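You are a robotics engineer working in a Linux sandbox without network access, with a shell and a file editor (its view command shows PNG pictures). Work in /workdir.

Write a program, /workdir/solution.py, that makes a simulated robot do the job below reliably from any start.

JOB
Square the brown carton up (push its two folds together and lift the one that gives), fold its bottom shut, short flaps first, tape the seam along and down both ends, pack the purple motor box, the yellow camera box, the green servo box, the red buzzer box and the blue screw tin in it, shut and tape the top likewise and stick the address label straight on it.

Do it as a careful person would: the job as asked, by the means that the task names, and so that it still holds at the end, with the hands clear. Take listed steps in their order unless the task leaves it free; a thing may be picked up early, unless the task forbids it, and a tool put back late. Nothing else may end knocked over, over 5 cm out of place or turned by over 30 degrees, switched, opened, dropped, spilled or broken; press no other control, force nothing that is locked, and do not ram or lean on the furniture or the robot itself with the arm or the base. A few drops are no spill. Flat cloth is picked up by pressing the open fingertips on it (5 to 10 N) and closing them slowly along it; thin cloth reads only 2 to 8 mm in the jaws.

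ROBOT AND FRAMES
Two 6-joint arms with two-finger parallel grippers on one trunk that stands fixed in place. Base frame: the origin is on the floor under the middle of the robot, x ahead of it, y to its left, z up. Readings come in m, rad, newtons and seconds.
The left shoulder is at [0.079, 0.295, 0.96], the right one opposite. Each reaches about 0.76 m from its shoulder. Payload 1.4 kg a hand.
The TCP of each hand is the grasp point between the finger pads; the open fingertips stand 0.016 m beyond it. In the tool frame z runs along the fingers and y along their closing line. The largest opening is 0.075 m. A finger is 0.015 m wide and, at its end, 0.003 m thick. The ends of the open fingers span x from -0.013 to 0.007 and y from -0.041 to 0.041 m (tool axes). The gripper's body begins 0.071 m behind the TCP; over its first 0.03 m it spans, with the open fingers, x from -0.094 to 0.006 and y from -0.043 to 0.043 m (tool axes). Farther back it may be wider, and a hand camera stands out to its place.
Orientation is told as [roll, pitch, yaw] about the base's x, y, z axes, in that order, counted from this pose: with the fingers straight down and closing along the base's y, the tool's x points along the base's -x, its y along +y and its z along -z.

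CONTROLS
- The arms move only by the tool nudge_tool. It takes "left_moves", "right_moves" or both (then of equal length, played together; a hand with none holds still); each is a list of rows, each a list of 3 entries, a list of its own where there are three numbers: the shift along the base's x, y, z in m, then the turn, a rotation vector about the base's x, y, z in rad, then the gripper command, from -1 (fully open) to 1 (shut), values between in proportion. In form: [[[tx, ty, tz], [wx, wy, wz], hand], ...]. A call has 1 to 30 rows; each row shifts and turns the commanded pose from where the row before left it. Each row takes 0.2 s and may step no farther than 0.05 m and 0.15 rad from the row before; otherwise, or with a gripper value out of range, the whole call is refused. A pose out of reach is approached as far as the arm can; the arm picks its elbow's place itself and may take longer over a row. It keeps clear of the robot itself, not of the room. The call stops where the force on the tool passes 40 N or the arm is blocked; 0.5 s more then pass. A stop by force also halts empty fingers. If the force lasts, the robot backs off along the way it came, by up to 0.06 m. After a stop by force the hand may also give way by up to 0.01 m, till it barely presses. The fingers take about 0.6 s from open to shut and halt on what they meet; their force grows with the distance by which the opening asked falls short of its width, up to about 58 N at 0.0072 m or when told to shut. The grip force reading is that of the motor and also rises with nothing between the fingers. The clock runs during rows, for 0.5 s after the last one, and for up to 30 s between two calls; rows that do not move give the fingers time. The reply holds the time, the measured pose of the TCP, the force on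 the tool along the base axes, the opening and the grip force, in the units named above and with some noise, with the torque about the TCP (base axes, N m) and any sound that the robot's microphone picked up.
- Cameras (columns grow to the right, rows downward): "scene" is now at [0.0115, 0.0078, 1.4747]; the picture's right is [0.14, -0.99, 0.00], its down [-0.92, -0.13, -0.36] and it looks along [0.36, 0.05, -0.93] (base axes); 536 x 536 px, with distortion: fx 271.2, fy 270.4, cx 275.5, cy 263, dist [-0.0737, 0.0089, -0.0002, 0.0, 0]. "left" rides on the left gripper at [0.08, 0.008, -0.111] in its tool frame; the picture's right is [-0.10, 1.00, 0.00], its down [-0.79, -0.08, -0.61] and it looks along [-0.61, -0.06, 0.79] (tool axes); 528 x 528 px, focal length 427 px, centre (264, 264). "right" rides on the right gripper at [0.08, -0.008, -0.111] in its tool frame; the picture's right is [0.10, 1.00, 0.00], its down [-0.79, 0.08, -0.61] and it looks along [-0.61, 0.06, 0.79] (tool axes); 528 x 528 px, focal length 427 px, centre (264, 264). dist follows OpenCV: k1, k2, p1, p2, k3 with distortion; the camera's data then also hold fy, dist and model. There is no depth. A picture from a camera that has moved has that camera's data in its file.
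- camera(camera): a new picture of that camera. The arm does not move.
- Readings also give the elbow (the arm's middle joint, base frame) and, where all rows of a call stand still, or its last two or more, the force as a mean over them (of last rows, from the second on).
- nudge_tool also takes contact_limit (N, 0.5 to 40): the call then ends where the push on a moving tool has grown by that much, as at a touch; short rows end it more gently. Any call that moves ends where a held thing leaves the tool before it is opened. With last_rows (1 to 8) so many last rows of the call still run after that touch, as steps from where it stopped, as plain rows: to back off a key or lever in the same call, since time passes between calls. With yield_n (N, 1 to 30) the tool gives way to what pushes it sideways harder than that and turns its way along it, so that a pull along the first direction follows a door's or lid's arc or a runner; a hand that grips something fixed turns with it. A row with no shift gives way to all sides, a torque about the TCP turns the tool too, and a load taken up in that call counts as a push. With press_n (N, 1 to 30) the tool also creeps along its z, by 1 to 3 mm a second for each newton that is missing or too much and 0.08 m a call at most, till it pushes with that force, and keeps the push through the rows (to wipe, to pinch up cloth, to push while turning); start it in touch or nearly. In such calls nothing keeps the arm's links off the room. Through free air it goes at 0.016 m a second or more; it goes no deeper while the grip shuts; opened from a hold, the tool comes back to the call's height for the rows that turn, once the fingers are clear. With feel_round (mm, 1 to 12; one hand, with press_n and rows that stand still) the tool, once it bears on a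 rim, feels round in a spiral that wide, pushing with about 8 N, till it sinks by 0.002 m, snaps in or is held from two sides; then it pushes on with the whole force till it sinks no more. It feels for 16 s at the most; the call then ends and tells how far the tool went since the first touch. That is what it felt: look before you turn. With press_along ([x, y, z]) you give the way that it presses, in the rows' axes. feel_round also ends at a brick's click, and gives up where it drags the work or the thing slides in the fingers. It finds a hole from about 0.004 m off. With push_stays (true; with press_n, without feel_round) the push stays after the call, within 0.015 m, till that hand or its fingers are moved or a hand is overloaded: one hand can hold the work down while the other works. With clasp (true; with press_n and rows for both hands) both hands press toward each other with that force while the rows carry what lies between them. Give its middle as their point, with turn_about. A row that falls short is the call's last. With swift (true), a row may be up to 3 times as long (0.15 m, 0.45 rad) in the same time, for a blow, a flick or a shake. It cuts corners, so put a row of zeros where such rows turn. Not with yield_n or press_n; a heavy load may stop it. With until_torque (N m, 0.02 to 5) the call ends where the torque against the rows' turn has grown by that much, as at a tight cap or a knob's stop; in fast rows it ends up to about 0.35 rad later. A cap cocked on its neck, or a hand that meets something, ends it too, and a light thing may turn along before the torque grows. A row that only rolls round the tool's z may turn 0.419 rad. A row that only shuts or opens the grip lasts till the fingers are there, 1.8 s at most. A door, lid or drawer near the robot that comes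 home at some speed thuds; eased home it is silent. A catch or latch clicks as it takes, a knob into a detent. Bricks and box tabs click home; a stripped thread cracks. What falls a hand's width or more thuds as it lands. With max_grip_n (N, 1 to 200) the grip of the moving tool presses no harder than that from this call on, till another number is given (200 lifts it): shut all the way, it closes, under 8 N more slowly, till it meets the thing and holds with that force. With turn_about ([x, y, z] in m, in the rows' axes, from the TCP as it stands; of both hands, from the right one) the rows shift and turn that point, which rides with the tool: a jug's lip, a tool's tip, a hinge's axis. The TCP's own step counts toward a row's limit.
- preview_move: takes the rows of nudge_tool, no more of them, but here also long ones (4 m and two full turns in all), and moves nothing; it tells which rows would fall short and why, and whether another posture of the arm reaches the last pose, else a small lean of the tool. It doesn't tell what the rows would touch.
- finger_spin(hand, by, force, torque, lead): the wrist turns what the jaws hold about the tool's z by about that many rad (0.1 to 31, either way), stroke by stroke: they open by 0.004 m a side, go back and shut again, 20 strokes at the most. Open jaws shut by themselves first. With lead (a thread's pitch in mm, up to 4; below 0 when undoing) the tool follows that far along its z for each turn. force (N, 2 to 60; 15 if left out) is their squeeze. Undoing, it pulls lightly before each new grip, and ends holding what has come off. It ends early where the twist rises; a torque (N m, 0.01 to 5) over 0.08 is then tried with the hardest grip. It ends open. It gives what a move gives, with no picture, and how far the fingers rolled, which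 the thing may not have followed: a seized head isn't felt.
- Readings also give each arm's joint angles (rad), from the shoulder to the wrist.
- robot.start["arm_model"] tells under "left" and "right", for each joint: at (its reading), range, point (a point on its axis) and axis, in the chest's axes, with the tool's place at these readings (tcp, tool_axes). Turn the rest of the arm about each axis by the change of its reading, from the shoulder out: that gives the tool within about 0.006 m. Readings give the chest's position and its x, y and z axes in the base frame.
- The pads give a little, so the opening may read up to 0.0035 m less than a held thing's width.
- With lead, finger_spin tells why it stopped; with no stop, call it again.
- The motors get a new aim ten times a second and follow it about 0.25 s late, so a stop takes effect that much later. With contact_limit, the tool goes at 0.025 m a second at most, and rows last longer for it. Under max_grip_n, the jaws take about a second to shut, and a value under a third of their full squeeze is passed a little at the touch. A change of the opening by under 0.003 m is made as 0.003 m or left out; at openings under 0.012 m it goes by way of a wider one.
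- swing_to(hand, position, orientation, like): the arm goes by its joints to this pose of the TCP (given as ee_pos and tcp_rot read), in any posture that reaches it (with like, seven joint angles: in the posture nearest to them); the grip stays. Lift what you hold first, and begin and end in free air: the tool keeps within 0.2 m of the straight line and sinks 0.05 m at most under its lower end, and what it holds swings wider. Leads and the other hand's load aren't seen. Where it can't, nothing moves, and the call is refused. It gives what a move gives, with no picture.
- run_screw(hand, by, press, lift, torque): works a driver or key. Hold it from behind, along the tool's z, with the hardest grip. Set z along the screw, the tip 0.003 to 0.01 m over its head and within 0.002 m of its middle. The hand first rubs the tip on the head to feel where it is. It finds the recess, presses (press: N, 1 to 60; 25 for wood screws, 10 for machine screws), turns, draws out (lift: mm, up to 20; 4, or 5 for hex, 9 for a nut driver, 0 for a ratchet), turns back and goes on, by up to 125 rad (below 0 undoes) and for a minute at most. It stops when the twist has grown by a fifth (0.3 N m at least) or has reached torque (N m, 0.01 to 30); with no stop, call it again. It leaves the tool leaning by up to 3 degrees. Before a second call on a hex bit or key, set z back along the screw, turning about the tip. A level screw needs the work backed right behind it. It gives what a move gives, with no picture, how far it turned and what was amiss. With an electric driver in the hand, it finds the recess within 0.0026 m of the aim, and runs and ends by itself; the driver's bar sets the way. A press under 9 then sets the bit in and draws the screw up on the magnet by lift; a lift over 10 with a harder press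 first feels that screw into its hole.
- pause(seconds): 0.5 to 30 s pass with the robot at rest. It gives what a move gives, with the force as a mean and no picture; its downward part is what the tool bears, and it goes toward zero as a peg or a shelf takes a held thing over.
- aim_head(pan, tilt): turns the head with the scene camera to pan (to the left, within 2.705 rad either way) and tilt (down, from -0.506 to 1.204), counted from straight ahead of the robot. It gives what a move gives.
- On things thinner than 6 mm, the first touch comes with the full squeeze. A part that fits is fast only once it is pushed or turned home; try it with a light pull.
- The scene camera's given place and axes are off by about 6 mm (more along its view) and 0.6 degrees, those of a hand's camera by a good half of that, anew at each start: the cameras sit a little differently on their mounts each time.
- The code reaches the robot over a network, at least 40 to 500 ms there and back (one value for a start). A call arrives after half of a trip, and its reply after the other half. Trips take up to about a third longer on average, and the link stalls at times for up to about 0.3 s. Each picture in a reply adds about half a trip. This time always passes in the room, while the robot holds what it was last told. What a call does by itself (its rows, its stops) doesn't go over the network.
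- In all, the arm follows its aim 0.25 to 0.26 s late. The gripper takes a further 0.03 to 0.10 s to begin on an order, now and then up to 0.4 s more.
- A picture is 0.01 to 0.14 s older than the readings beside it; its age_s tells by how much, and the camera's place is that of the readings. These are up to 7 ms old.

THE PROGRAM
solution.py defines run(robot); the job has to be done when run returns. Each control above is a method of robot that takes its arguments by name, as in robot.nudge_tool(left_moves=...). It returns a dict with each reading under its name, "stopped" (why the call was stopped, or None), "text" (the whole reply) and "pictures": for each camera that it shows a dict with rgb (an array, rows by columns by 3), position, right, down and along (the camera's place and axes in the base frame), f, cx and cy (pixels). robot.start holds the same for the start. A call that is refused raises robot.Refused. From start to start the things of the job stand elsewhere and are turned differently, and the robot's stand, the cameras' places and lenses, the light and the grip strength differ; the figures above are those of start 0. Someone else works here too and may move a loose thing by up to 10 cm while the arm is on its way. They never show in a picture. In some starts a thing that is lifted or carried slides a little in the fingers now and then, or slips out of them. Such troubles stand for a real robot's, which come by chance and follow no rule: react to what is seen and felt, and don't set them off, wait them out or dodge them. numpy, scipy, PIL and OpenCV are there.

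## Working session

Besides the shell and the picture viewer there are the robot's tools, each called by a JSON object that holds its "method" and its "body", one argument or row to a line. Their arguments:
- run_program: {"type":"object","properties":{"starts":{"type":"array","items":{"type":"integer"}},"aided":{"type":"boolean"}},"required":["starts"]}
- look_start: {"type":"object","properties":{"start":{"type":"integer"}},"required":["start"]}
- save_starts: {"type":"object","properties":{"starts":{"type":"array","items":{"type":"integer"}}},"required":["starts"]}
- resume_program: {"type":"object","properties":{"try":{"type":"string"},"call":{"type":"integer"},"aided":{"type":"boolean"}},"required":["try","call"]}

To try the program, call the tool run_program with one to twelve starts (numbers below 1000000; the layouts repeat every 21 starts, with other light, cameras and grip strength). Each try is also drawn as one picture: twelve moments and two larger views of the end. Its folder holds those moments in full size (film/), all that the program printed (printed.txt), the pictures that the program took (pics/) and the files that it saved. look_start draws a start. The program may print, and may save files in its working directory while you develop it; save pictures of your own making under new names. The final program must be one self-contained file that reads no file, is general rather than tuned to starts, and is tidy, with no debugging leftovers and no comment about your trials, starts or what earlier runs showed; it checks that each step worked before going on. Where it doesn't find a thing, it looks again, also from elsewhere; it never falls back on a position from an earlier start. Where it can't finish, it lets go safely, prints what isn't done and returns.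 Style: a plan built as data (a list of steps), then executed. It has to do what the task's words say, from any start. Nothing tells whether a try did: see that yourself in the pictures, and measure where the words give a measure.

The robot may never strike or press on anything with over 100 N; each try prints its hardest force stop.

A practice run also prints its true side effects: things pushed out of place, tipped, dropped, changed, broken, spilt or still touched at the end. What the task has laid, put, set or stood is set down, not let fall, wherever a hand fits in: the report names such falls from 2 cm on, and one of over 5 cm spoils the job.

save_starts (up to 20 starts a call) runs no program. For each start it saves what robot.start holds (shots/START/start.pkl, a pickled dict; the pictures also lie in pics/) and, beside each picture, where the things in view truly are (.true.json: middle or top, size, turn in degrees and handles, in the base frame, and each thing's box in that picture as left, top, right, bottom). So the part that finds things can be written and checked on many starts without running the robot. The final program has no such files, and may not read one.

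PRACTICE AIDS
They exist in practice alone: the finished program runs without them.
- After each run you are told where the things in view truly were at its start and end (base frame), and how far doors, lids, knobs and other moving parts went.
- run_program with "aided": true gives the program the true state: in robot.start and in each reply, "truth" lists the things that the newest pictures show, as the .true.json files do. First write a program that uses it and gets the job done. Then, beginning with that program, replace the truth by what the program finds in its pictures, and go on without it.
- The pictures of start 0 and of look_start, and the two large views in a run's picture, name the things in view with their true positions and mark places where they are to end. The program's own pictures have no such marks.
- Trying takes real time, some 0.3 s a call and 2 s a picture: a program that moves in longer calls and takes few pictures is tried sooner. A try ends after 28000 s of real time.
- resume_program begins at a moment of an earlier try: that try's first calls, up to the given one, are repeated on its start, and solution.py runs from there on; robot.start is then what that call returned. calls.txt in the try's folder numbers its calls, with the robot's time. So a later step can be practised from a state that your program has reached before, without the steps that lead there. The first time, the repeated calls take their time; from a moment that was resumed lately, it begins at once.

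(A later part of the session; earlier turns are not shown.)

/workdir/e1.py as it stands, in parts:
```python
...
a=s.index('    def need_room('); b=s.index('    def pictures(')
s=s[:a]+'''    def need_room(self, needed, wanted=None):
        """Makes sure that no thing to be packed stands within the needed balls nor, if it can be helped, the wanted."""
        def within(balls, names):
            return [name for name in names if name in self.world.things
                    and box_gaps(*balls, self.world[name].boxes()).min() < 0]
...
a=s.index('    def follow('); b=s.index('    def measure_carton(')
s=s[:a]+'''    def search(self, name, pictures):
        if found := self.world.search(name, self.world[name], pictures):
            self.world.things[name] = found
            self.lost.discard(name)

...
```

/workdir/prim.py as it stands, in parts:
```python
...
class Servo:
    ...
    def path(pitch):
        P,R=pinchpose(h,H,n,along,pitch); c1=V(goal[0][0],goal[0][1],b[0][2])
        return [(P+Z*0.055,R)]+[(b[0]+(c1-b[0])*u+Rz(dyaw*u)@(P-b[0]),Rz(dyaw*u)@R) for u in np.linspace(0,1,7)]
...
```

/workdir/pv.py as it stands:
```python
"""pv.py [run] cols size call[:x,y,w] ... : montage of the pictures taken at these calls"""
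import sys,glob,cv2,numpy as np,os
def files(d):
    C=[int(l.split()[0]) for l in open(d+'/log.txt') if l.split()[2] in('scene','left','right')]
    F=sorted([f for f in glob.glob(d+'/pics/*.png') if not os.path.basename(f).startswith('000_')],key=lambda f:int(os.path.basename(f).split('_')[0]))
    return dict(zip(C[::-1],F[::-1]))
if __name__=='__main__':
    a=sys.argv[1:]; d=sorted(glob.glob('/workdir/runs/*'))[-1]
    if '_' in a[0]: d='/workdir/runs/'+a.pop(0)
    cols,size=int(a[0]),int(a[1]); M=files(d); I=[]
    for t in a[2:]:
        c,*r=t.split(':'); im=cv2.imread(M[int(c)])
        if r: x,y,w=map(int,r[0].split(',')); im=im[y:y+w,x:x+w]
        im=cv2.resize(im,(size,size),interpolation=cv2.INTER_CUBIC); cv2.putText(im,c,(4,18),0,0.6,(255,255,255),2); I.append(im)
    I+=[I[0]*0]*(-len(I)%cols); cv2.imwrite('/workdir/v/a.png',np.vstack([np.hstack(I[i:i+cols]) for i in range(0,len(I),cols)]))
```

{"method": "run_program", "body": {
  "starts": [71,73,59,61,43,51,53,55,56,58,60,62],
  "aided": false
}}

```text
start 71: the program ran to its end; ended at 1516 s after 762 calls; force stops 0; side effects: none; picture: runs/109_start71/film.png
truly, at the start (base frame, m): brown carton middle [0.465, 0.035, 0.742], turned -90.0 degrees; purple motor box middle [0.463, 0.357, 0.764], turned -120.0 degrees; brown carton inside top [0.425, 0.035, 0.818], turned -90.0 degrees; yellow camera box middle [0.45, -0.274, 0.758], turned -167.0 degrees; green servo box middle [0.322, -0.367, 0.757], turned 95.0 degrees; red buzzer box middle [0.347, 0.336, 0.753], turned 57.0 degrees; blue screw tin middle [0.562, -0.26, 0.756], turned 14.0 degrees; address label middle [0.495, 0.245, 0.815], turned -90.0 degrees; brown carton back bottom flap middle [0.381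, -0.115, 0.751], turned to 0.0 degrees (shut 90.0, open 0.0); brown carton left bottom flap middle [0.385, 0.07, 0.748], turned to 0.0 degrees (shut 90.0, open 0.0); brown carton back wall middle [0.465, -0.115, 0.751], turned to 178.0 degrees (shut 90.0, open 0.0); label feeder middle [0.521, 0.245, 0.777], turned -90.0 degrees; brown carton left wall middle [0.465, 0.07, 0.748], turned to 2.0 degrees (shut 90.0, open 0.0); brown carton front bottom flap middle [0.381, 0.035, 0.742], turned to 0.0 degrees (shut 90.0, open 0.0); brown carton left top flap middle [0.545, 0.07, 0.748], turned to 0.0 degrees (shut 90.0, open 0.0); brown carton back top flap middle [0.549, -0.115, 0.751], turned to 0.0 degrees (shut 90.0, open 0.0)
truly, at the end (base frame, m): brown carton middle [0.418, -0.065, 0.787], turned 157.0 degrees; address label middle [0.457, 0.034, 0.835], turned -112.0 degrees; red tape gun middle [0.513, -0.4, 0.769], turned 2.0 degrees; label feeder middle [0.521, 0.245, 0.777], turned -90.0 degrees; brown carton right top flap middle [0.379, 0.034, 0.829], turned to 89.9 degrees (shut 90.0, open 0.0)
truly, parts that move: brown carton back bottom flap turns from 90 (shut) to 0 (open) degrees: 0 at the start, -18.3 to 90.4 on the way, 90 at the end; brown carton left bottom flap turns from 90 (shut) to 0 (open) degrees: 0 at the start, -1.2 to 172 on the way, 89.7 at the end; brown carton back wall turns from 90 (shut) to 0 (open) degrees: 178 at the start, 45 to 178 on the way, 90.4 at the end; brown carton left wall turns from 90 (shut) to 0 (open) degrees: 2 at the start, 2 to 103.1 on the way, 89.6 at the end; brown carton front bottom flap turns from 90 (shut) to 0 (open) degrees: 0 at the start, -0.1 to 90.4 on the way, 90 at the end; brown carton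 left top flap turns from 90 (shut) to 0 (open) degrees: 0 at the start, -66.2 to 138.7 on the way, 90 at the end; brown carton back top flap turns from 90 (shut) to 0 (open) degrees: 0 at the start, 0 to 90.3 on the way, 90.2 at the end; brown carton front top flap turns from 90 (shut) to 0 (open) degrees: 0 at the start, -0.9 to 90.3 on the way, 90 at the end
square the carton up: the yellow camera box is not where it was
The carton is packed, taped and labelled.

start 73: the program ran to its end; ended at 1525 s after 764 calls; force stops 0; side effects: none; picture: runs/109_start73/film.png
truly, at the start (base frame, m): brown carton middle [0.497, 0.051, 0.742], turned -87.0 degrees; purple motor box middle [0.367, 0.221, 0.764], turned -31.0 degrees; brown carton inside top [0.457, 0.049, 0.818], turned -87.0 degrees; yellow camera box middle [0.463, -0.271, 0.758], turned 50.0 degrees; green servo box middle [0.341, -0.229, 0.757], turned -28.0 degrees; red buzzer box middle [0.385, 0.333, 0.753], turned 98.0 degrees; blue screw tin middle [0.574, -0.303, 0.756], turned 79.0 degrees; address label middle [0.519, 0.254, 0.815], turned -69.0 degrees; brown carton left bottom flap middle [0.415, 0.082, 0.748], turned to 0.0 degrees (shut 90.0, open 0.0); brown carton back bottom flap middle [0.42, -0.103, 0.751], turned to 0.0 degrees (shut 90.0, open 0.0); brown carton front bottom flap middle [0.413, 0.047, 0.742], turned to 0.0 degrees (shut 90.0, open 0.0); brown carton left wall middle [0.495, 0.086, 0.748], turned to 2.0 degrees (shut 90.0, open 0.0); brown carton back wall middle [0.504, -0.099, 0.751], turned to 178.0 degrees (shut 90.0, open 0.0); label feeder middle [0.543, 0.263, 0.777], turned -69.0 degrees; brown carton left top flap middle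 [0.575, 0.09, 0.748], turned to 0.0 degrees (shut 90.0, open 0.0); brown carton front top flap middle [0.581, 0.055, 0.742], turned to 0.0 degrees (shut 90.0, open 0.0)
truly, at the end (base frame, m): brown carton middle [0.412, -0.071, 0.787], turned 157.0 degrees; address label middle [0.458, 0.031, 0.835], turned -111.0 degrees; red tape gun middle [0.523, -0.412, 0.769], turned 0.0 degrees; label feeder middle [0.543, 0.263, 0.777], turned -69.0 degrees; brown carton front top flap middle [0.427, -0.036, 0.833], turned to 90.0 degrees (shut 90.0, open 0.0)
truly, parts that move: brown carton left bottom flap turns from 90 (shut) to 0 (open) degrees: 0 at the start, -0.8 to 172 on the way, 89.7 at the end; brown carton back bottom flap turns from 90 (shut) to 0 (open) degrees: 0 at the start, -10.9 to 90.4 on the way, 90 at the end; brown carton front bottom flap turns from 90 (shut) to 0 (open) degrees: 0 at the start, -1.3 to 90.4 on the way, 90 at the end; brown carton left wall turns from 90 (shut) to 0 (open) degrees: 2 at the start, 2 to 135 on the way, 89.7 at the end; brown carton back wall turns from 90 (shut) to 0 (open) degrees: 178 at the start, 45 to 178 on the way, 90.3 at the end; brown carton left top flap turns from 90 (shut) to 0 (open) degrees: 0 at the start, -63.7 to 136.8 on the way, 89.9 at the end; brown carton front top flap turns from 90 (shut) to 0 (open) degrees: 0 at the start, -0.9 to 90.3 on the way, 90 at the end; brown carton back top flap turns from 90 (shut) to 0 (open) degrees: 0 at the start, -1 to 90.3 on the way, 90.1 at the end
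The carton is packed, taped and labelled.

start 59: the simulator could not run this start; take another

start 61: the simulator could not run this start; take another

start 43: the program ran to its end; ended at 1542 s after 780 calls; force stops 0; side effects: none; picture: runs/109_start43/film.png
truly, at the start (base frame, m): brown carton middle [0.515, 0.135, 0.742], turned -90.0 degrees; purple motor box middle [0.43, 0.392, 0.764], turned 102.0 degrees; brown carton inside top [0.475, 0.135, 0.818], turned -90.0 degrees; yellow camera box middle [0.485, -0.185, 0.758], turned -88.0 degrees; green servo box middle [0.415, -0.188, 0.757], turned -86.0 degrees; red buzzer box middle [0.46, 0.448, 0.753], turned 3.0 degrees; blue screw tin middle [0.606, -0.158, 0.756], turned -83.0 degrees; address label middle [0.545, 0.345, 0.815], turned -90.0 degrees; brown carton back bottom flap middle [0.431, -0.015, 0.751], turned to 0.0 degrees (shut 90.0, open 0.0); brown carton right bottom flap middle [0.435, -0.05, 0.744], turned to -0.0 degrees (shut 90.0, open 0.0); brown carton back wall middle [0.515, -0.015, 0.751], turned to 178.0 degrees (shut 90.0, open 0.0); brown carton front bottom flap middle [0.431, 0.135, 0.742], turned to 0.0 degrees (shut 90.0, open 0.0); brown carton left bottom flap middle [0.435, 0.17, 0.748], turned to 0.0 degrees (shut 90.0, open 0.0); brown carton left wall middle [0.515, 0.17, 0.748], turned to 2.0 degrees (shut 90.0, open 0.0); brown carton back top flap middle [0.599, -0.015, 0.751], turned to 0.0 degrees (shut 90.0, open 0.0); brown carton front top flap middle [0.599, 0.135, 0.742], turned to 0.0 degrees (shut 90.0, open 0.0)
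truly, at the end (base frame, m): brown carton middle [0.452, -0.066, 0.787], turned 157.0 degrees; address label middle [0.496, 0.033, 0.835], turned -113.0 degrees; label feeder middle [0.571, 0.345, 0.777], turned -90.0 degrees; red tape gun middle [0.566, -0.302, 0.769], turned 1.0 degrees; brown carton right top flap middle [0.414, 0.033, 0.829], turned to 89.9 degrees (shut 90.0, open 0.0)
truly, parts that move: brown carton back bottom flap turns from 90 (shut) to 0 (open) degrees: 0 at the start, -10.9 to 90.4 on the way, 89.8 at the end; brown carton right bottom flap turns from 90 (shut) to 0 (open) degrees: -0 at the start, -0 to 172 on the way, 89.7 at the end; brown carton back wall turns from 90 (shut) to 0 (open) degrees: 178 at the start, 45.8 to 178 on the way, 90.3 at the end; brown carton front bottom flap turns from 90 (shut) to 0 (open) degrees: 0 at the start, -0.1 to 90.5 on the way, 90 at the end; brown carton left bottom flap turns from 90 (shut) to 0 (open) degrees: 0 at the start, -0.7 to 172 on the way, 89.7 at the end; brown carton left wall turns from 90 (shut) to 0 (open) degrees: 2 at the start, 2 to 134.2 on the way, 89.6 at the end; brown carton back top flap turns from 90 (shut) to 0 (open) degrees: 0 at the start, 0 to 90.3 on the way, 90.2 at the end; brown carton front top flap turns from 90 (shut) to 0 (open) degrees: 0 at the start, -0.5 to 90.3 on the way, 90.1 at the end
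The carton is packed, taped and labelled.

start 51: the simulator could not run this start; take another

start 53: the program ran to its end; ended at 1394 s after 691 calls; force stops 0; side effects: none; picture: runs/109_start53/film.png
truly, at the start (base frame, m): brown carton middle [0.464, 0.065, 0.742], turned -65.0 degrees; purple motor box middle [0.383, 0.351, 0.764], turned 180.0 degrees; brown carton inside top [0.428, 0.049, 0.818], turned -65.0 degrees; yellow camera box middle [0.503, -0.279, 0.758], turned -7.0 degrees; green servo box middle [0.447, -0.27, 0.757], turned 87.0 degrees; red buzzer box middle [0.544, 0.289, 0.753], turned -61.0 degrees; blue screw tin middle [0.701, -0.176, 0.756], turned -2.0 degrees; address label middle [0.652, 0.253, 0.815], turned -111.0 degrees; red tape gun middle [0.592, -0.417, 0.769], turned 0.0 degrees; blue parts dish middle [0.04, 0.77, 0.76], turned 0.0 degrees; brown carton right bottom flap middle [0.469, -0.136, 0.744], turned to -0.0 degrees (shut 90.0, open 0.0); brown carton back bottom flap middle [0.451, -0.106, 0.751], turned to 0.0 degrees (shut 90.0, open 0.0)
truly, at the end (base frame, m): brown carton middle [0.457, -0.061, 0.787], turned 157.0 degrees; address label middle [0.505, 0.04, 0.835], turned -113.0 degrees; red tape gun middle [0.594, -0.418, 0.769], turned -1.0 degrees
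truly, parts that move: brown carton right bottom flap turns from 90 (shut) to 0 (open) degrees: -0 at the start, -0 to 172 on the way, 89.7 at the end; brown carton back bottom flap turns from 90 (shut) to 0 (open) degrees: 0 at the start, -9.3 to 90.4 on the way, 90 at the end; brown carton left wall turns from 90 (shut) to 0 (open) degrees: 2 at the start, 2 to 92.5 on the way, 89.6 at the end; brown carton left bottom flap turns from 90 (shut) to 0 (open) degrees: 0 at the start, 0 to 172 on the way, 89.7 at the end; brown carton left top flap turns from 90 (shut) to 0 (open) degrees: 0 at the start, -62.4 to 136.5 on the way, 89.7 at the end; brown carton front bottom flap turns from 90 (shut) to 0 (open) degrees: 0 at the start, -3.2 to 90.4 on the way, 90 at the end; brown carton front top flap turns from 90 (shut) to 0 (open) degrees: 0 at the start, -0.3 to 90.3 on the way, 89.6 at the end; brown carton back top flap turns from 90 (shut) to 0 (open) degrees: 0 at the start, 0 to 90.3 on the way, 89.8 at the end
The carton is packed, taped and labelled.

start 55: the program ran to its end; ended at 1856 s after 954 calls; force stops 0; side effects: none; picture: runs/109_start55/film.png
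truly, at the start (base frame, m): brown carton middle [0.447, 0.064, 0.742], turned -1.0 degrees; purple motor box middle [0.41, 0.235, 0.764], turned -100.0 degrees; brown carton inside top [0.446, 0.024, 0.818], turned -1.0 degrees; yellow camera box middle [0.556, -0.156, 0.758], turned -144.0 degrees; green servo box middle [0.37, -0.131, 0.757], turned 28.0 degrees; red buzzer box middle [0.351, 0.365, 0.753], turned 135.0 degrees; blue screw tin middle [0.474, -0.138, 0.756], turned 6.0 degrees; address label middle [0.512, 0.328, 0.815], turned -98.0 degrees; brown carton left top flap middle [0.414, 0.144, 0.748], turned to 0.0 degrees (shut 90.0, open 0.0); brown carton front top flap middle [0.449, 0.147, 0.742], turned to 0.0 degrees (shut 90.0, open 0.0); brown carton left wall middle [0.412, 0.064, 0.748], turned to 2.0 degrees (shut 90.0, open 0.0); label feeder middle [0.538, 0.325, 0.777], turned -98.0 degrees; red tape gun middle [0.517, -0.306, 0.769], turned 1.0 degrees; brown carton left bottom flap middle [0.41, -0.015, 0.748], turned to 0.0 degrees (shut 90.0, open 0.0); brown carton front bottom flap middle [0.445, -0.02, 0.742], turned to 0.0 degrees (shut 90.0, open 0.0); brown carton back top flap middle [0.599, 0.144, 0.751], turned to 0.0 degrees (shut 90.0, open 0.0)
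truly, at the end (base frame, m): brown carton middle [0.41, -0.059, 0.787], turned 156.0 degrees; address label middle [0.432, -0.019, 0.835], turned -114.0 degrees; label feeder middle [0.538, 0.325, 0.777], turned -98.0 degrees; red tape gun middle [0.521, -0.308, 0.769], turned 2.0 degrees; brown carton right top flap middle [0.375, 0.041, 0.829], turned to 89.7 degrees (shut 90.0, open 0.0); brown carton right wall middle [0.34, 0.057, 0.787], turned to 89.7 degrees (shut 90.0, open 0.0); brown carton back top flap middle [0.457, 0.046, 0.833], turned to 89.9 degrees (shut 90.0, open 0.0)
truly, parts that move: brown carton left top flap turns from 90 (shut) to 0 (open) degrees: 0 at the start, -63.8 to 136.7 on the way, 90 at the end; brown carton front top flap turns from 90 (shut) to 0 (open) degrees: 0 at the start, -1 to 90.3 on the way, 90 at the end; brown carton left wall turns from 90 (shut) to 0 (open) degrees: 2 at the start, 2 to 134.4 on the way, 89.7 at the end; brown carton left bottom flap turns from 90 (shut) to 0 (open) degrees: 0 at the start, -0.2 to 172 on the way, 89.7 at the end; brown carton front bottom flap turns from 90 (shut) to 0 (open) degrees: 0 at the start, -0.5 to 90.4 on the way, 89.9 at the end; brown carton back top flap turns from 90 (shut) to 0 (open) degrees: 0 at the start, 0 to 90.3 on the way, 89.9 at the end; brown carton back wall turns from 90 (shut) to 0 (open) degrees: 178 at the start, 45.6 to 178 on the way, 90.3 at the end; brown carton right top flap turns from 90 (shut) to 0 (open) degrees: -0 at the start, -67.1 to 137.1 on the way, 89.7 at the end
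square the carton up: the yellow camera box is not where it was
square the carton up: the yellow camera box slipped out of the fingers
pack the yellow camera box: the yellow camera box slipped out of the fingers
The carton is packed, taped and labelled.

start 56: the program ran to its end; ended at 1820 s after 836 calls; force stops 1, the hardest at 48 N; side effects: none; picture: runs/109_start56/film.png
truly, at the start (base frame, m): brown carton middle [0.522, 0.197, 0.742], turned -89.0 degrees; purple motor box middle [0.363, 0.324, 0.764], turned 102.0 degrees; brown carton inside top [0.483, 0.196, 0.818], turned -89.0 degrees; yellow camera box middle [0.425, -0.132, 0.758], turned -61.0 degrees; green servo box middle [0.352, -0.12, 0.757], turned -99.0 degrees; red buzzer box middle [0.39, 0.408, 0.753], turned 59.0 degrees; blue screw tin middle [0.587, -0.126, 0.756], turned 89.0 degrees; address label middle [0.509, 0.421, 0.815], turned -120.0 degrees; brown carton left bottom flap middle [0.442, 0.23, 0.748], turned to 0.0 degrees (shut 90.0, open 0.0); label feeder middle [0.532, 0.408, 0.777], turned -120.0 degrees; brown carton back bottom flap middle [0.442, 0.045, 0.751], turned to 0.0 degrees (shut 90.0, open 0.0); brown carton right bottom flap middle [0.447, 0.01, 0.744], turned to -0.0 degrees (shut 90.0, open 0.0); brown carton front bottom flap middle [0.439, 0.194, 0.742], turned to 0.0 degrees (shut 90.0, open 0.0); brown carton left wall middle [0.521, 0.232, 0.748], turned to 2.0 degrees (shut 90.0, open 0.0); brown carton back wall middle [0.526, 0.047, 0.751], turned to 178.0 degrees (shut 90.0, open 0.0); brown carton left top flap middle [0.601, 0.234, 0.748], turned to 0.0 degrees (shut 90.0, open 0.0)
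truly, at the end (base frame, m): brown carton middle [0.405, -0.062, 0.787], turned 156.0 degrees; address label middle [0.431, -0.026, 0.835], turned -114.0 degrees; label feeder middle [0.532, 0.408, 0.777], turned -120.0 degrees; red tape gun middle [0.485, -0.254, 0.769], turned 0.0 degrees; brown carton right top flap middle [0.368, 0.038, 0.829], turned to 89.8 degrees (shut 90.0, open 0.0)
truly, parts that move: brown carton left bottom flap turns from 90 (shut) to 0 (open) degrees: 0 at the start, -0.1 to 172 on the way, 89.7 at the end; brown carton back bottom flap turns from 90 (shut) to 0 (open) degrees: 0 at the start, -16.8 to 90.4 on the way, 90 at the end; brown carton right bottom flap turns from 90 (shut) to 0 (open) degrees: -0 at the start, -0 to 172 on the way, 89.7 at the end; brown carton front bottom flap turns from 90 (shut) to 0 (open) degrees: 0 at the start, -0.3 to 90.4 on the way, 89.9 at the end; brown carton left wall turns from 90 (shut) to 0 (open) degrees: 2 at the start, 2 to 134.3 on the way, 89.5 at the end; brown carton back wall turns from 90 (shut) to 0 (open) degrees: 178 at the start, 45.7 to 178 on the way, 90.4 at the end; brown carton left top flap turns from 90 (shut) to 0 (open) degrees: 0 at the start, -65.6 to 139.5 on the way, 90 at the end; brown carton back top flap turns from 90 (shut) to 0 (open) degrees: 0 at the start, 0 to 90.3 on the way, 90.1 at the end
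square the carton up: a move was stopped in row 3 (left hand): the force on the tool passed its limit at 48 N (the readings are from after the stop); the commanded pose is now the measured one
The carton is packed, taped and labelled.

start 58: the simulator could not run this start; take another

start 60: the program ran to its end; ended at 1706 s after 761 calls; force stops 0; side effects: none; picture: runs/109_start60/film.png
truly, at the start (base frame, m): purple motor box middle [0.484, 0.407, 0.764], turned -78.0 degrees; brown carton inside top [0.425, 0.085, 0.818], turned -90.0 degrees; yellow camera box middle [0.574, -0.229, 0.758], turned -76.0 degrees; green servo box middle [0.344, -0.229, 0.757], turned -44.0 degrees; red buzzer box middle [0.369, 0.298, 0.753], turned 71.0 degrees; blue screw tin middle [0.424, -0.221, 0.756], turned -152.0 degrees; address label middle [0.495, 0.295, 0.815], turned -90.0 degrees; brown carton back bottom flap middle [0.381, -0.065, 0.751], turned to 0.0 degrees (shut 90.0, open 0.0); brown carton front bottom flap middle [0.381, 0.085, 0.742], turned to 0.0 degrees (shut 90.0, open 0.0); brown carton back wall middle [0.465, -0.065, 0.751], turned to 178.0 degrees (shut 90.0, open 0.0); brown carton left bottom flap middle [0.385, 0.12, 0.748], turned to 0.0 degrees (shut 90.0, open 0.0); brown carton left wall middle [0.465, 0.12, 0.748], turned to 2.0 degrees (shut 90.0, open 0.0); brown carton back top flap middle [0.549, -0.065, 0.751], turned to 0.0 degrees (shut 90.0, open 0.0); brown carton front top flap middle [0.549, 0.085, 0.742], turned to 0.0 degrees (shut 90.0, open 0.0); brown carton left top flap middle [0.545, 0.12, 0.748], turned to 0.0 degrees (shut 90.0, open 0.0); label feeder middle [0.521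, 0.295, 0.777], turned -90.0 degrees
truly, at the end (base frame, m): brown carton middle [0.415, -0.077, 0.787], turned 159.0 degrees; address label middle [0.461, 0.027, 0.835], turned -110.0 degrees; red tape gun middle [0.515, -0.352, 0.769], turned 2.0 degrees; label feeder middle [0.521, 0.295, 0.777], turned -90.0 degrees; brown carton front top flap middle [0.428, -0.041, 0.833], turned to 89.9 degrees (shut 90.0, open 0.0)
truly, parts that move: brown carton back bottom flap turns from 90 (shut) to 0 (open) degrees: 0 at the start, -11.5 to 90.4 on the way, 90 at the end; brown carton front bottom flap turns from 90 (shut) to 0 (open) degrees: 0 at the start, -0.2 to 90.5 on the way, 90 at the end; brown carton back wall turns from 90 (shut) to 0 (open) degrees: 178 at the start, 46.2 to 178 on the way, 90.4 at the end; brown carton left bottom flap turns from 90 (shut) to 0 (open) degrees: 0 at the start, -0.9 to 172 on the way, 89.7 at the end; brown carton left wall turns from 90 (shut) to 0 (open) degrees: 2 at the start, 2 to 133.8 on the way, 89.6 at the end; brown carton back top flap turns from 90 (shut) to 0 (open) degrees: 0 at the start, 0 to 90.3 on the way, 90.2 at the end; brown carton front top flap turns from 90 (shut) to 0 (open) degrees: 0 at the start, -1.5 to 90.2 on the way, 89.9 at the end; brown carton left top flap turns from 90 (shut) to 0 (open) degrees: 0 at the start, -60.5 to 139.1 on the way, 90 at the end
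The carton is packed, taped and labelled.

start 62: the simulator could not run this start; take another
```

```bash
cd /workdir; for s in 71 59 61 51 58 62; do echo == $s; ls runs/109_start$s 2>&1 | head; ls runs/109_start$s/pics 2>/dev/null | tail -2; tail -2 runs/109_start$s/calls.txt 2>/dev/null; cat runs/109_start$s/printed.txt 2>/dev/null; done; ls runs/109_start71/film; cat endv.py; free -m; df -h /workdir | tail -1
```

```text
== 71
calls.txt
film
film.png
pics
printed.txt
solution.py
796_scene.json
796_scene.png
761 1515.2 s nudge_tool
762 1515.6 s camera
square the carton up: the yellow camera box is not where it was
The carton is packed, taped and labelled.
== 59
pics
printed.txt
solution.py
055_right.json
055_right.png
== 61
pics
printed.txt
solution.py
043_right.json
043_right.png
== 51
pics
printed.txt
solution.py
046_right.json
046_right.png
== 58
pics
printed.txt
solution.py
055_right.json
055_right.png
== 62
pics
printed.txt
solution.py
053_right.json
053_right.png
00_0s.png
01_243s.png
02_517s.png
03_812s.png
04_892s.png
05_977s.png
06_1090s.png
07_1152s.png
08_1212s.png
09_1360s.png
10_1489s.png
11_1516s.png
"""endv.py RUNNO : per start, close-ups of taped bottom, packed carton, taped top, end"""
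import sys,glob,cv2,numpy as np,pv,re
R=[]
for d in sorted(glob.glob(f'runs/{sys.argv[1]}_*')):
    M=pv.files(d); S={int(m[1]):int(m[2]) for l in open(d+'/steps.txt') if (m:=re.match(r'\[(\d+)\] c(\d+)',l))}; I=[]
    for k in (8,16,20,22):
        if k not in S: I.append(np.zeros((240,240,3),np.uint8)); continue
        c=min([c for c in M if c>=S[k] and 'scene' in M[c]] or [max(M)]); im=cv2.imread(M[c])
        im=cv2.resize(im[190:330,200:340],(240,240),interpolation=cv2.INTER_CUBIC); I.append(im)
    cv2.putText(I[0],d.split('start')[1],(4,18),0,0.6,(255,255,255),2); R.append(np.hstack(I))
R+=[R[0]*0]*(len(R)%2)
cv2.imwrite('v/a.png',np.vstack([np.hstack(R[i:i+2]) for i in range(0,len(R),2)]))
               total        used        free      shared  buff/cache   available
Mem:            3984         373        3628          13         213        3611
Swap:              0           0           0
/dev/vda        252G  6.9G   75G   9% /
```

View /workdir/runs/109_start55/film.png

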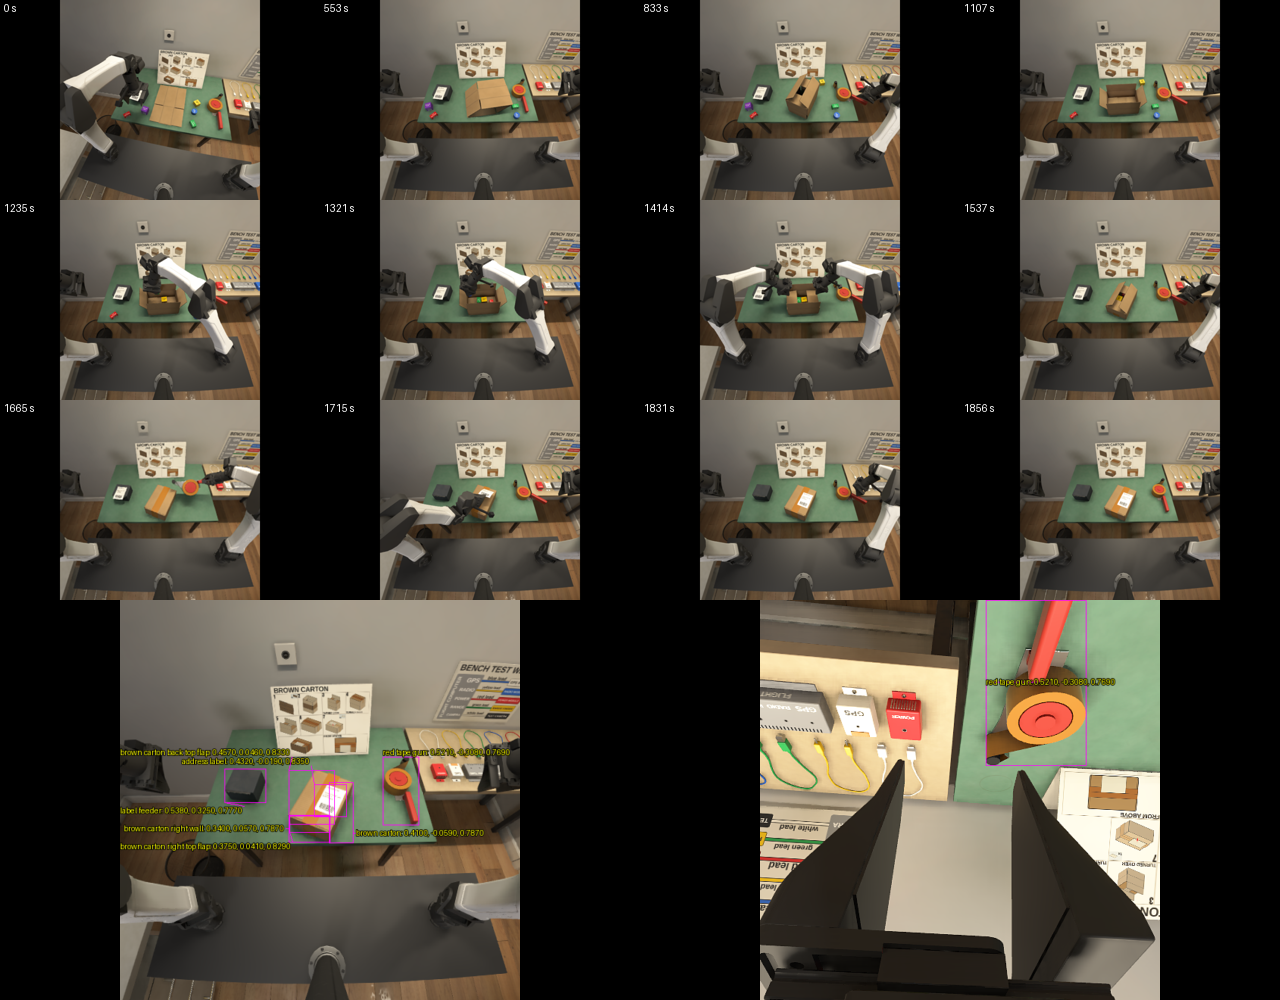

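```bash
cd /workdir; sed -n '/def files/,/^$/p' pv.py | head -12; grep -n pause runs/109_start71/calls.txt; cat > endf.py <<'E'
"""endf.py RUNNO : final-build runs: taped bottom, packed (hand), taped top, end"""
import sys,glob,cv2,numpy as np,pv,os
R=[]
for d in sorted(sum((glob.glob(f'runs/{r}_*') for r in sys.argv[1:]),[])):
    if not os.path.exists(d+'/calls.txt'): continue
    C=[l.split() for l in open(d+'/calls.txt') if l[0].isdigit()]; F=sorted(glob.glob(d+'/pics/*.png'),key=lambda f:int(os.path.basename(f).split('_')[0]))
    cams=[int(c[0]) for c in C if c[3]=='camera']; M=dict(zip(cams,F[-len(cams):])); T={int(c[0]):float(c[1]) for c in C}
    pz=[int(c[0]) for c in C if c[3]=='pause' and 21<T[int(c[0])]-T[int(c[0])-1]<25][-1]
    hand=[c for c in M if c<pz and 'right' in M[c]][-1]
    sc=[c for c in M if 'scene' in M[c]]
    def vivid(c):
        h=cv2.cvtColor(cv2.imread(M[c])[200:320,220:330],cv2.COLOR_BGR2HSV).astype(int); k=(h[...,0]>8)&(h[...,0]<24); return (k&(h[...,1]>np.percentile(h[...,1][k],30)+35)).sum() if k.sum()>3500 else 0
    gaps=[(b-a,b) for a,b in zip(sc,sc[1:]) if pz-420<b<pz-100]
    bot=[b for g,b in gaps if g>35][-1] if any(g>35 for g,b in gaps) else max(gaps)[1]
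    top=max((b-a,b) for a,b in zip(sc,sc[1:]) if pz<b<pz+190)[1]
    cut=lambda c:cv2.resize(cv2.imread(M[c])[185:335,195:345],(240,240),interpolation=cv2.INTER_CUBIC)
    I=[cut(bot),cv2.resize(cv2.imread(M[hand])[:360,90:450],(240,240),interpolation=cv2.INTER_AREA),cut(top),cut(sc[-1])]
    cv2.putText(I[0],d.split('start')[1],(4,18),0,0.6,(255,255,255),2); R.append(np.hstack(I))
R+=[R[0]*0]*(len(R)%2)
cv2.imwrite('v/a.png',np.vstack([np.hstack(R[i:i+2]) for i in range(0,len(R),2)]))
E
python endf.py 109
```

```text
def files(d):
    C=[int(l.split()[0]) for l in open(d+'/log.txt') if l.split()[2] in('scene','left','right')]
    F=sorted([f for f in glob.glob(d+'/pics/*.png') if not os.path.basename(f).startswith('000_')],key=lambda f:int(os.path.basename(f).split('_')[0]))
    return dict(zip(C[::-1],F[::-1]))
if __name__=='__main__':
    a=sys.argv[1:]; d=sorted(glob.glob('/workdir/runs/*'))[-1]
    if '_' in a[0]: d='/workdir/runs/'+a.pop(0)
    cols,size=int(a[0]),int(a[1]); M=files(d); I=[]
    for t in a[2:]:
        c,*r=t.split(':'); im=cv2.imread(M[int(c)])
        if r: x,y,w=map(int,r[0].split(',')); im=im[y:y+w,x:x+w]
        im=cv2.resize(im,(size,size),interpolation=cv2.INTER_CUBIC); cv2.putText(im,c,(4,18),0,0.6,(255,255,255),2); I.append(im)
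96:96 222.0 s pause
153:153 344.3 s pause
539:539 1081.7 s pause
```

View /workdir/v/a.png

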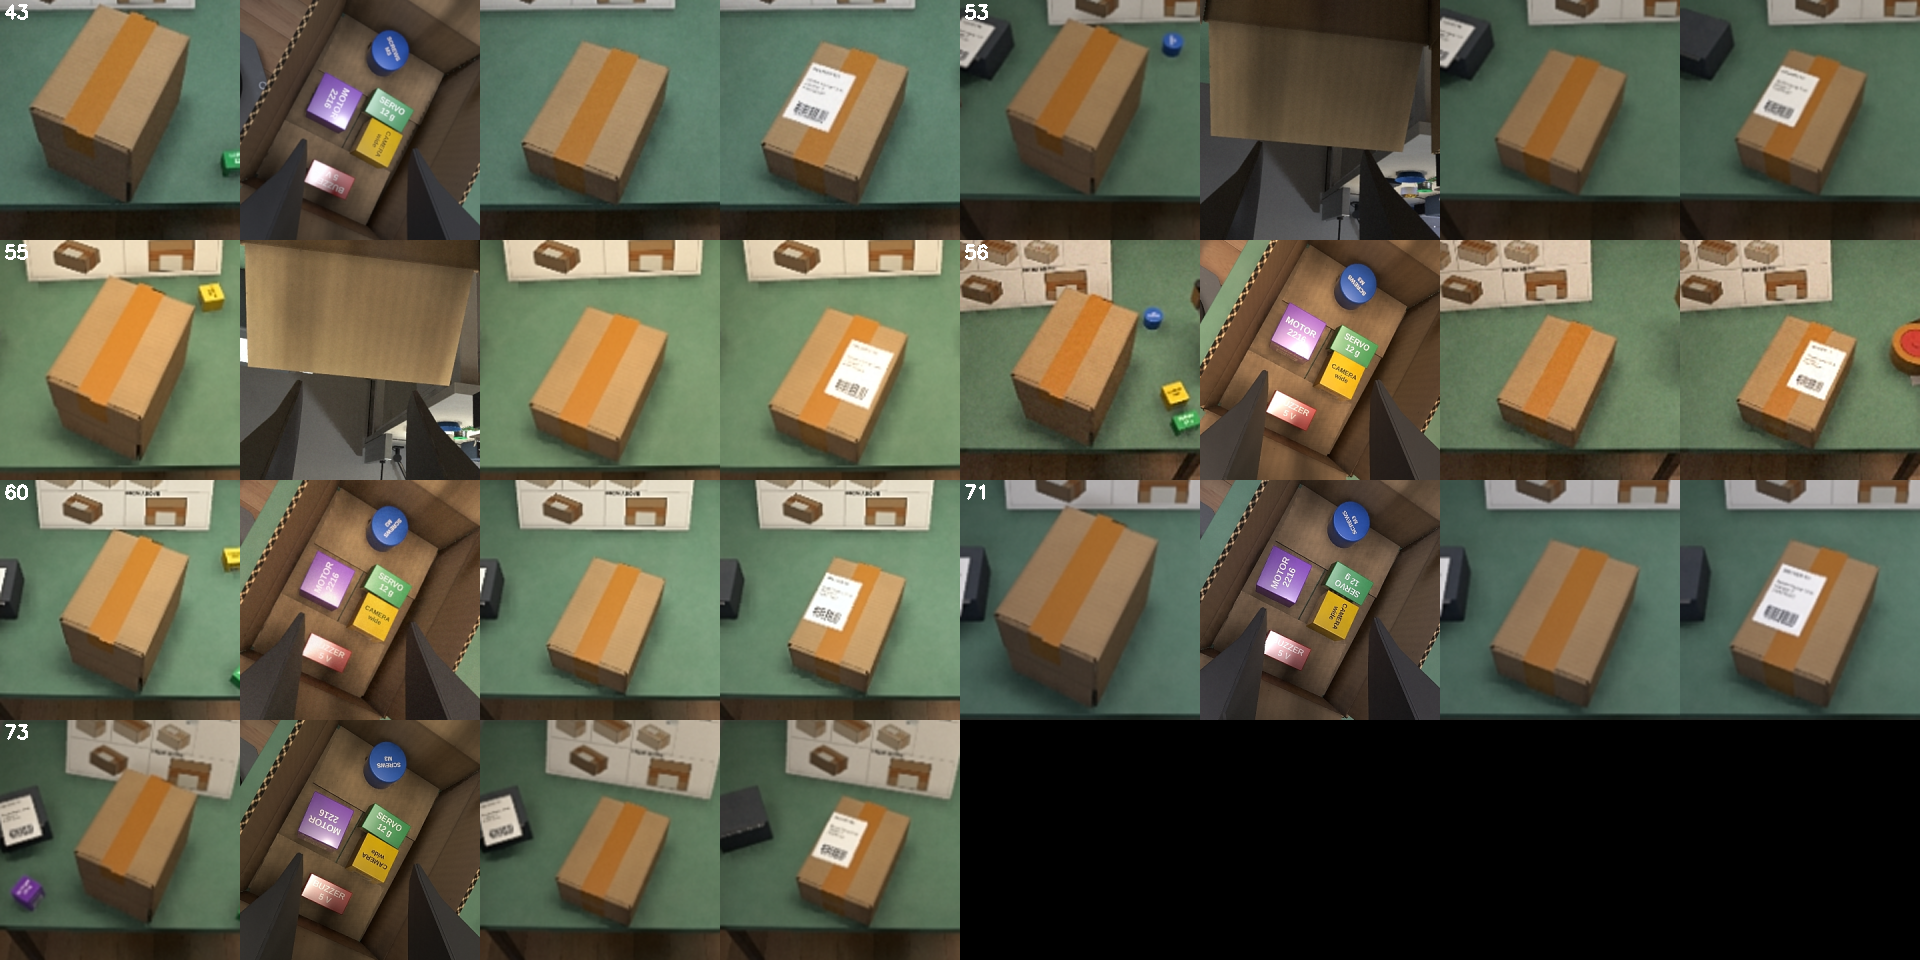

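```bash
cd /workdir; cat > t83.py <<'E'
import glob,os,cv2,numpy as np,sys
def M(d):
    C=[l.split() for l in open(d+'/calls.txt') if l[0].isdigit()]; F=sorted(glob.glob(d+'/pics/*.png'),key=lambda f:int(os.path.basename(f).split('_')[0]))
    cams=[int(c[0]) for c in C if c[3]=='camera']; return dict(zip(cams,F[-len(cams):])),C
def cut(f,t,x=150,y=150,w=250):
    im=cv2.imread(f); im=cv2.resize(im[y:y+w,x:x+w] if 'scene' in f else im,(270,270),interpolation=cv2.INTER_CUBIC); cv2.putText(im,t,(4,18),0,0.6,(255,255,255),2); return im
I=[]
m,C=M('runs/109_start56'); print([' '.join(c) for c in C if len(c)>4 or c[3]=='pause'][:12])
for c in [c for c in m if 50<c<230 and 'scene' in m[c]][::2][:15]: I.append(cut(m[c],f'56:{c}'))
for s in (53,55):
    m,C=M(f'runs/109_start{s}'); pz=[int(c[0]) for c in C if c[3]=='pause'][-1]; sc=[c for c in m if c<pz and 'scene' in m[c]]
    I.append(cut(m[sc[-2]],f'{s}:{sc[-2]}',200,200,140))
I+=[I[0]*0]*(-len(I)%6); cv2.imwrite('v/a.png',np.vstack([np.hstack(I[i:i+6]) for i in range(0,len(I),6)]))
E
python t83.py; grep -n "hsv\|\.maps" src/*.py; sed -n '/^def square_up/,/^def stand_up/p' src/h_opening.py
```

```text
['75 216.4 s pause', '173 427.7 s pause', '613 1375.9 s pause']
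src/d_pictures.py:42:        self.hsv, self.maps = cv2.cvtColor(self.image, cv2.COLOR_RGB2HSV), {}
src/d_pictures.py:70:        if colour not in self.maps:
src/d_pictures.py:72:            h, s, v = np.moveaxis(self.hsv, 2, 0)
src/d_pictures.py:73:            self.maps[colour] = (ramp(-np.abs(wrap(h - hue)), -width, 6) * ramp(s, pale, 0.08) * ramp(-s, -vivid, 0.08)
src/d_pictures.py:75:        return self.maps[colour]
src/e_things.py:221:        vivid = [sample(picture.hsv, picture.project(points[:, None] + lanes))[..., 1] for points in (seam, leg)]
def square_up(cell):
    """Lifts the fold until the carton stays square, and moves the carton where it has not the room for that. A flat
    one is slid as long as it follows the fingers; else it is pushed."""
    lifts, last_place = 0, np.zeros(3)
    for attempt in range(12):
        cell.look(CARTON)
        cell.see_carton(skew=8)
        place, flat = cell.carton.place, cell.carton.skew < FLAT
        if cell.carton.skew > 86 - attempt / 2:
            return
        astray = flat and lifts > 1 and detour(place - opening_place(cell)) > 0.08
        if not astray and (plan := plan_opening(cell)):
            lift_fold(cell, *plan)
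            lifts += 1
            continue
        if flat and detour(place - last_place) > 0.03 or not push_carton(cell):
            slide_carton(cell)
        lifts, last_place = 0, place
    raise Trouble('the carton does not stay square')


def tip_over(cell):
    """Pinches the upper bottom flap, draws the carton near on its far edge and tips it over that edge."""
    carton, rig = cell.carton, cell.rig
    middle, along, near = lying_frame(carton)
    standing = carton.changed(lying=False)
    goal = work_spot(cell, SHORT_FLAP_SPOT)
    tilt = vec(0, 0, 0, 20, 22, 28, 36, 46, 57, 68, 75, 82, 90, 90)
    drawn = vec(0, 0, 0, 0, 0.5, 0.85, 1, 1, 1, 1, 1, 1, 1, 1)
    first, turn, aside, yaw, nearer = options((65, 58), (1, -1), (-0.04, 0, 0.04), (75, 90, 105), (0, 0.03))
    pitch = np.minimum(first, vec(65, 65, 65, 60, 58, 52, 46, 38, 30, 28, 28, 28, 28, 28))
    yaws = carton.place[2] + wrap(yaw - carton.place[2]) * drawn
    edge = middle - near * (LONG_HINGE + FLAP)
    pivot = level(goal, TABLE) - heading(yaw - 90) * HALF[1] - times(nearer, X)
    A, B = yawed(yaws - 90), about(Y, tilt)
    hinge = edge + (pivot - edge) * drawn[:, None] + apply(A @ B, vec(-0.164, 0, 0.155) + times(aside, Y))
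    R = A @ tool(leaning(X, pitch), times(turn, Y))
    p = hinge - PINCH * np.where(tilt[:, None] > 70, apply(A @ B, X), R[..., 2])
    p[:, :2] -= times(0.72 * PINCH * cos(pitch[:, :2]), Z)
    p[:, 0] -= 0.05 * R[:, 0, :, 2]
    p[:, -1] += 0.06 * Z
    cost = (0.004 * (np.abs(yaw - 90) + np.abs(yaw - carton.place[2])) + 2 * np.abs(aside) + 0.01 * (65 - first)
            + nearer + 9 * (cell.world[BENCH].room(pivot) < 0.025 + 0.11 * np.abs(sin(yaw - 90))))
    choice = best_of(*(cell.choose(hand, (p, R), 0.05, cost, (CARTON,)) for hand in SIDE))
    hand, yaw = choice.hand, yaw[choice.index, 0]
    standing.place = level(pivot[choice.index, 0] + heading(yaw - 90) * HALF[1], yaw)
    edges = np.linspace(edge, pivot[choice.index, 0], 8)[:, None] + np.linspace(-0.11, 0.11, 9)[:, None] * along
    cell.need_room(joined(standing.balls(0.01), (edges + 0.01 * Z, 0.012)), standing.surroundings(0.03))
    cell.travel(hand, choice.way[0], 0.05)
    way = cell.confirm(CARTON, choice.way[:4], 'scene') + choice.way[4:]
    servo = Servo(rig)
    servo.follow(hand, way[:2])
    way = [shifted(pose, servo.lead[hand]) for pose in way]
    rig.go({hand: [way[1] + (0.03,), shifted(way[1], (way[2][0] - way[1][0]) / 2) + (0.015,), way[2] + (0,)]},
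           hold=4, max_grip_n=200)
    if rig.opening(hand) < 0.001:
        rig.move({hand: [way[2] + (0.05,)] * 3 + [way[1], way[0]]}, 0.015)
        raise Trouble('the fingers missed the flap')
    cell.outcomes = [standing, carton]
    rig.go({hand: way[3:10]}, step=0.015, turn=0.06)
    rig.jaws(hand, 0.03)
    rig.go({hand: way[10:]}, step=0.01)


def stand_up(cell):
```

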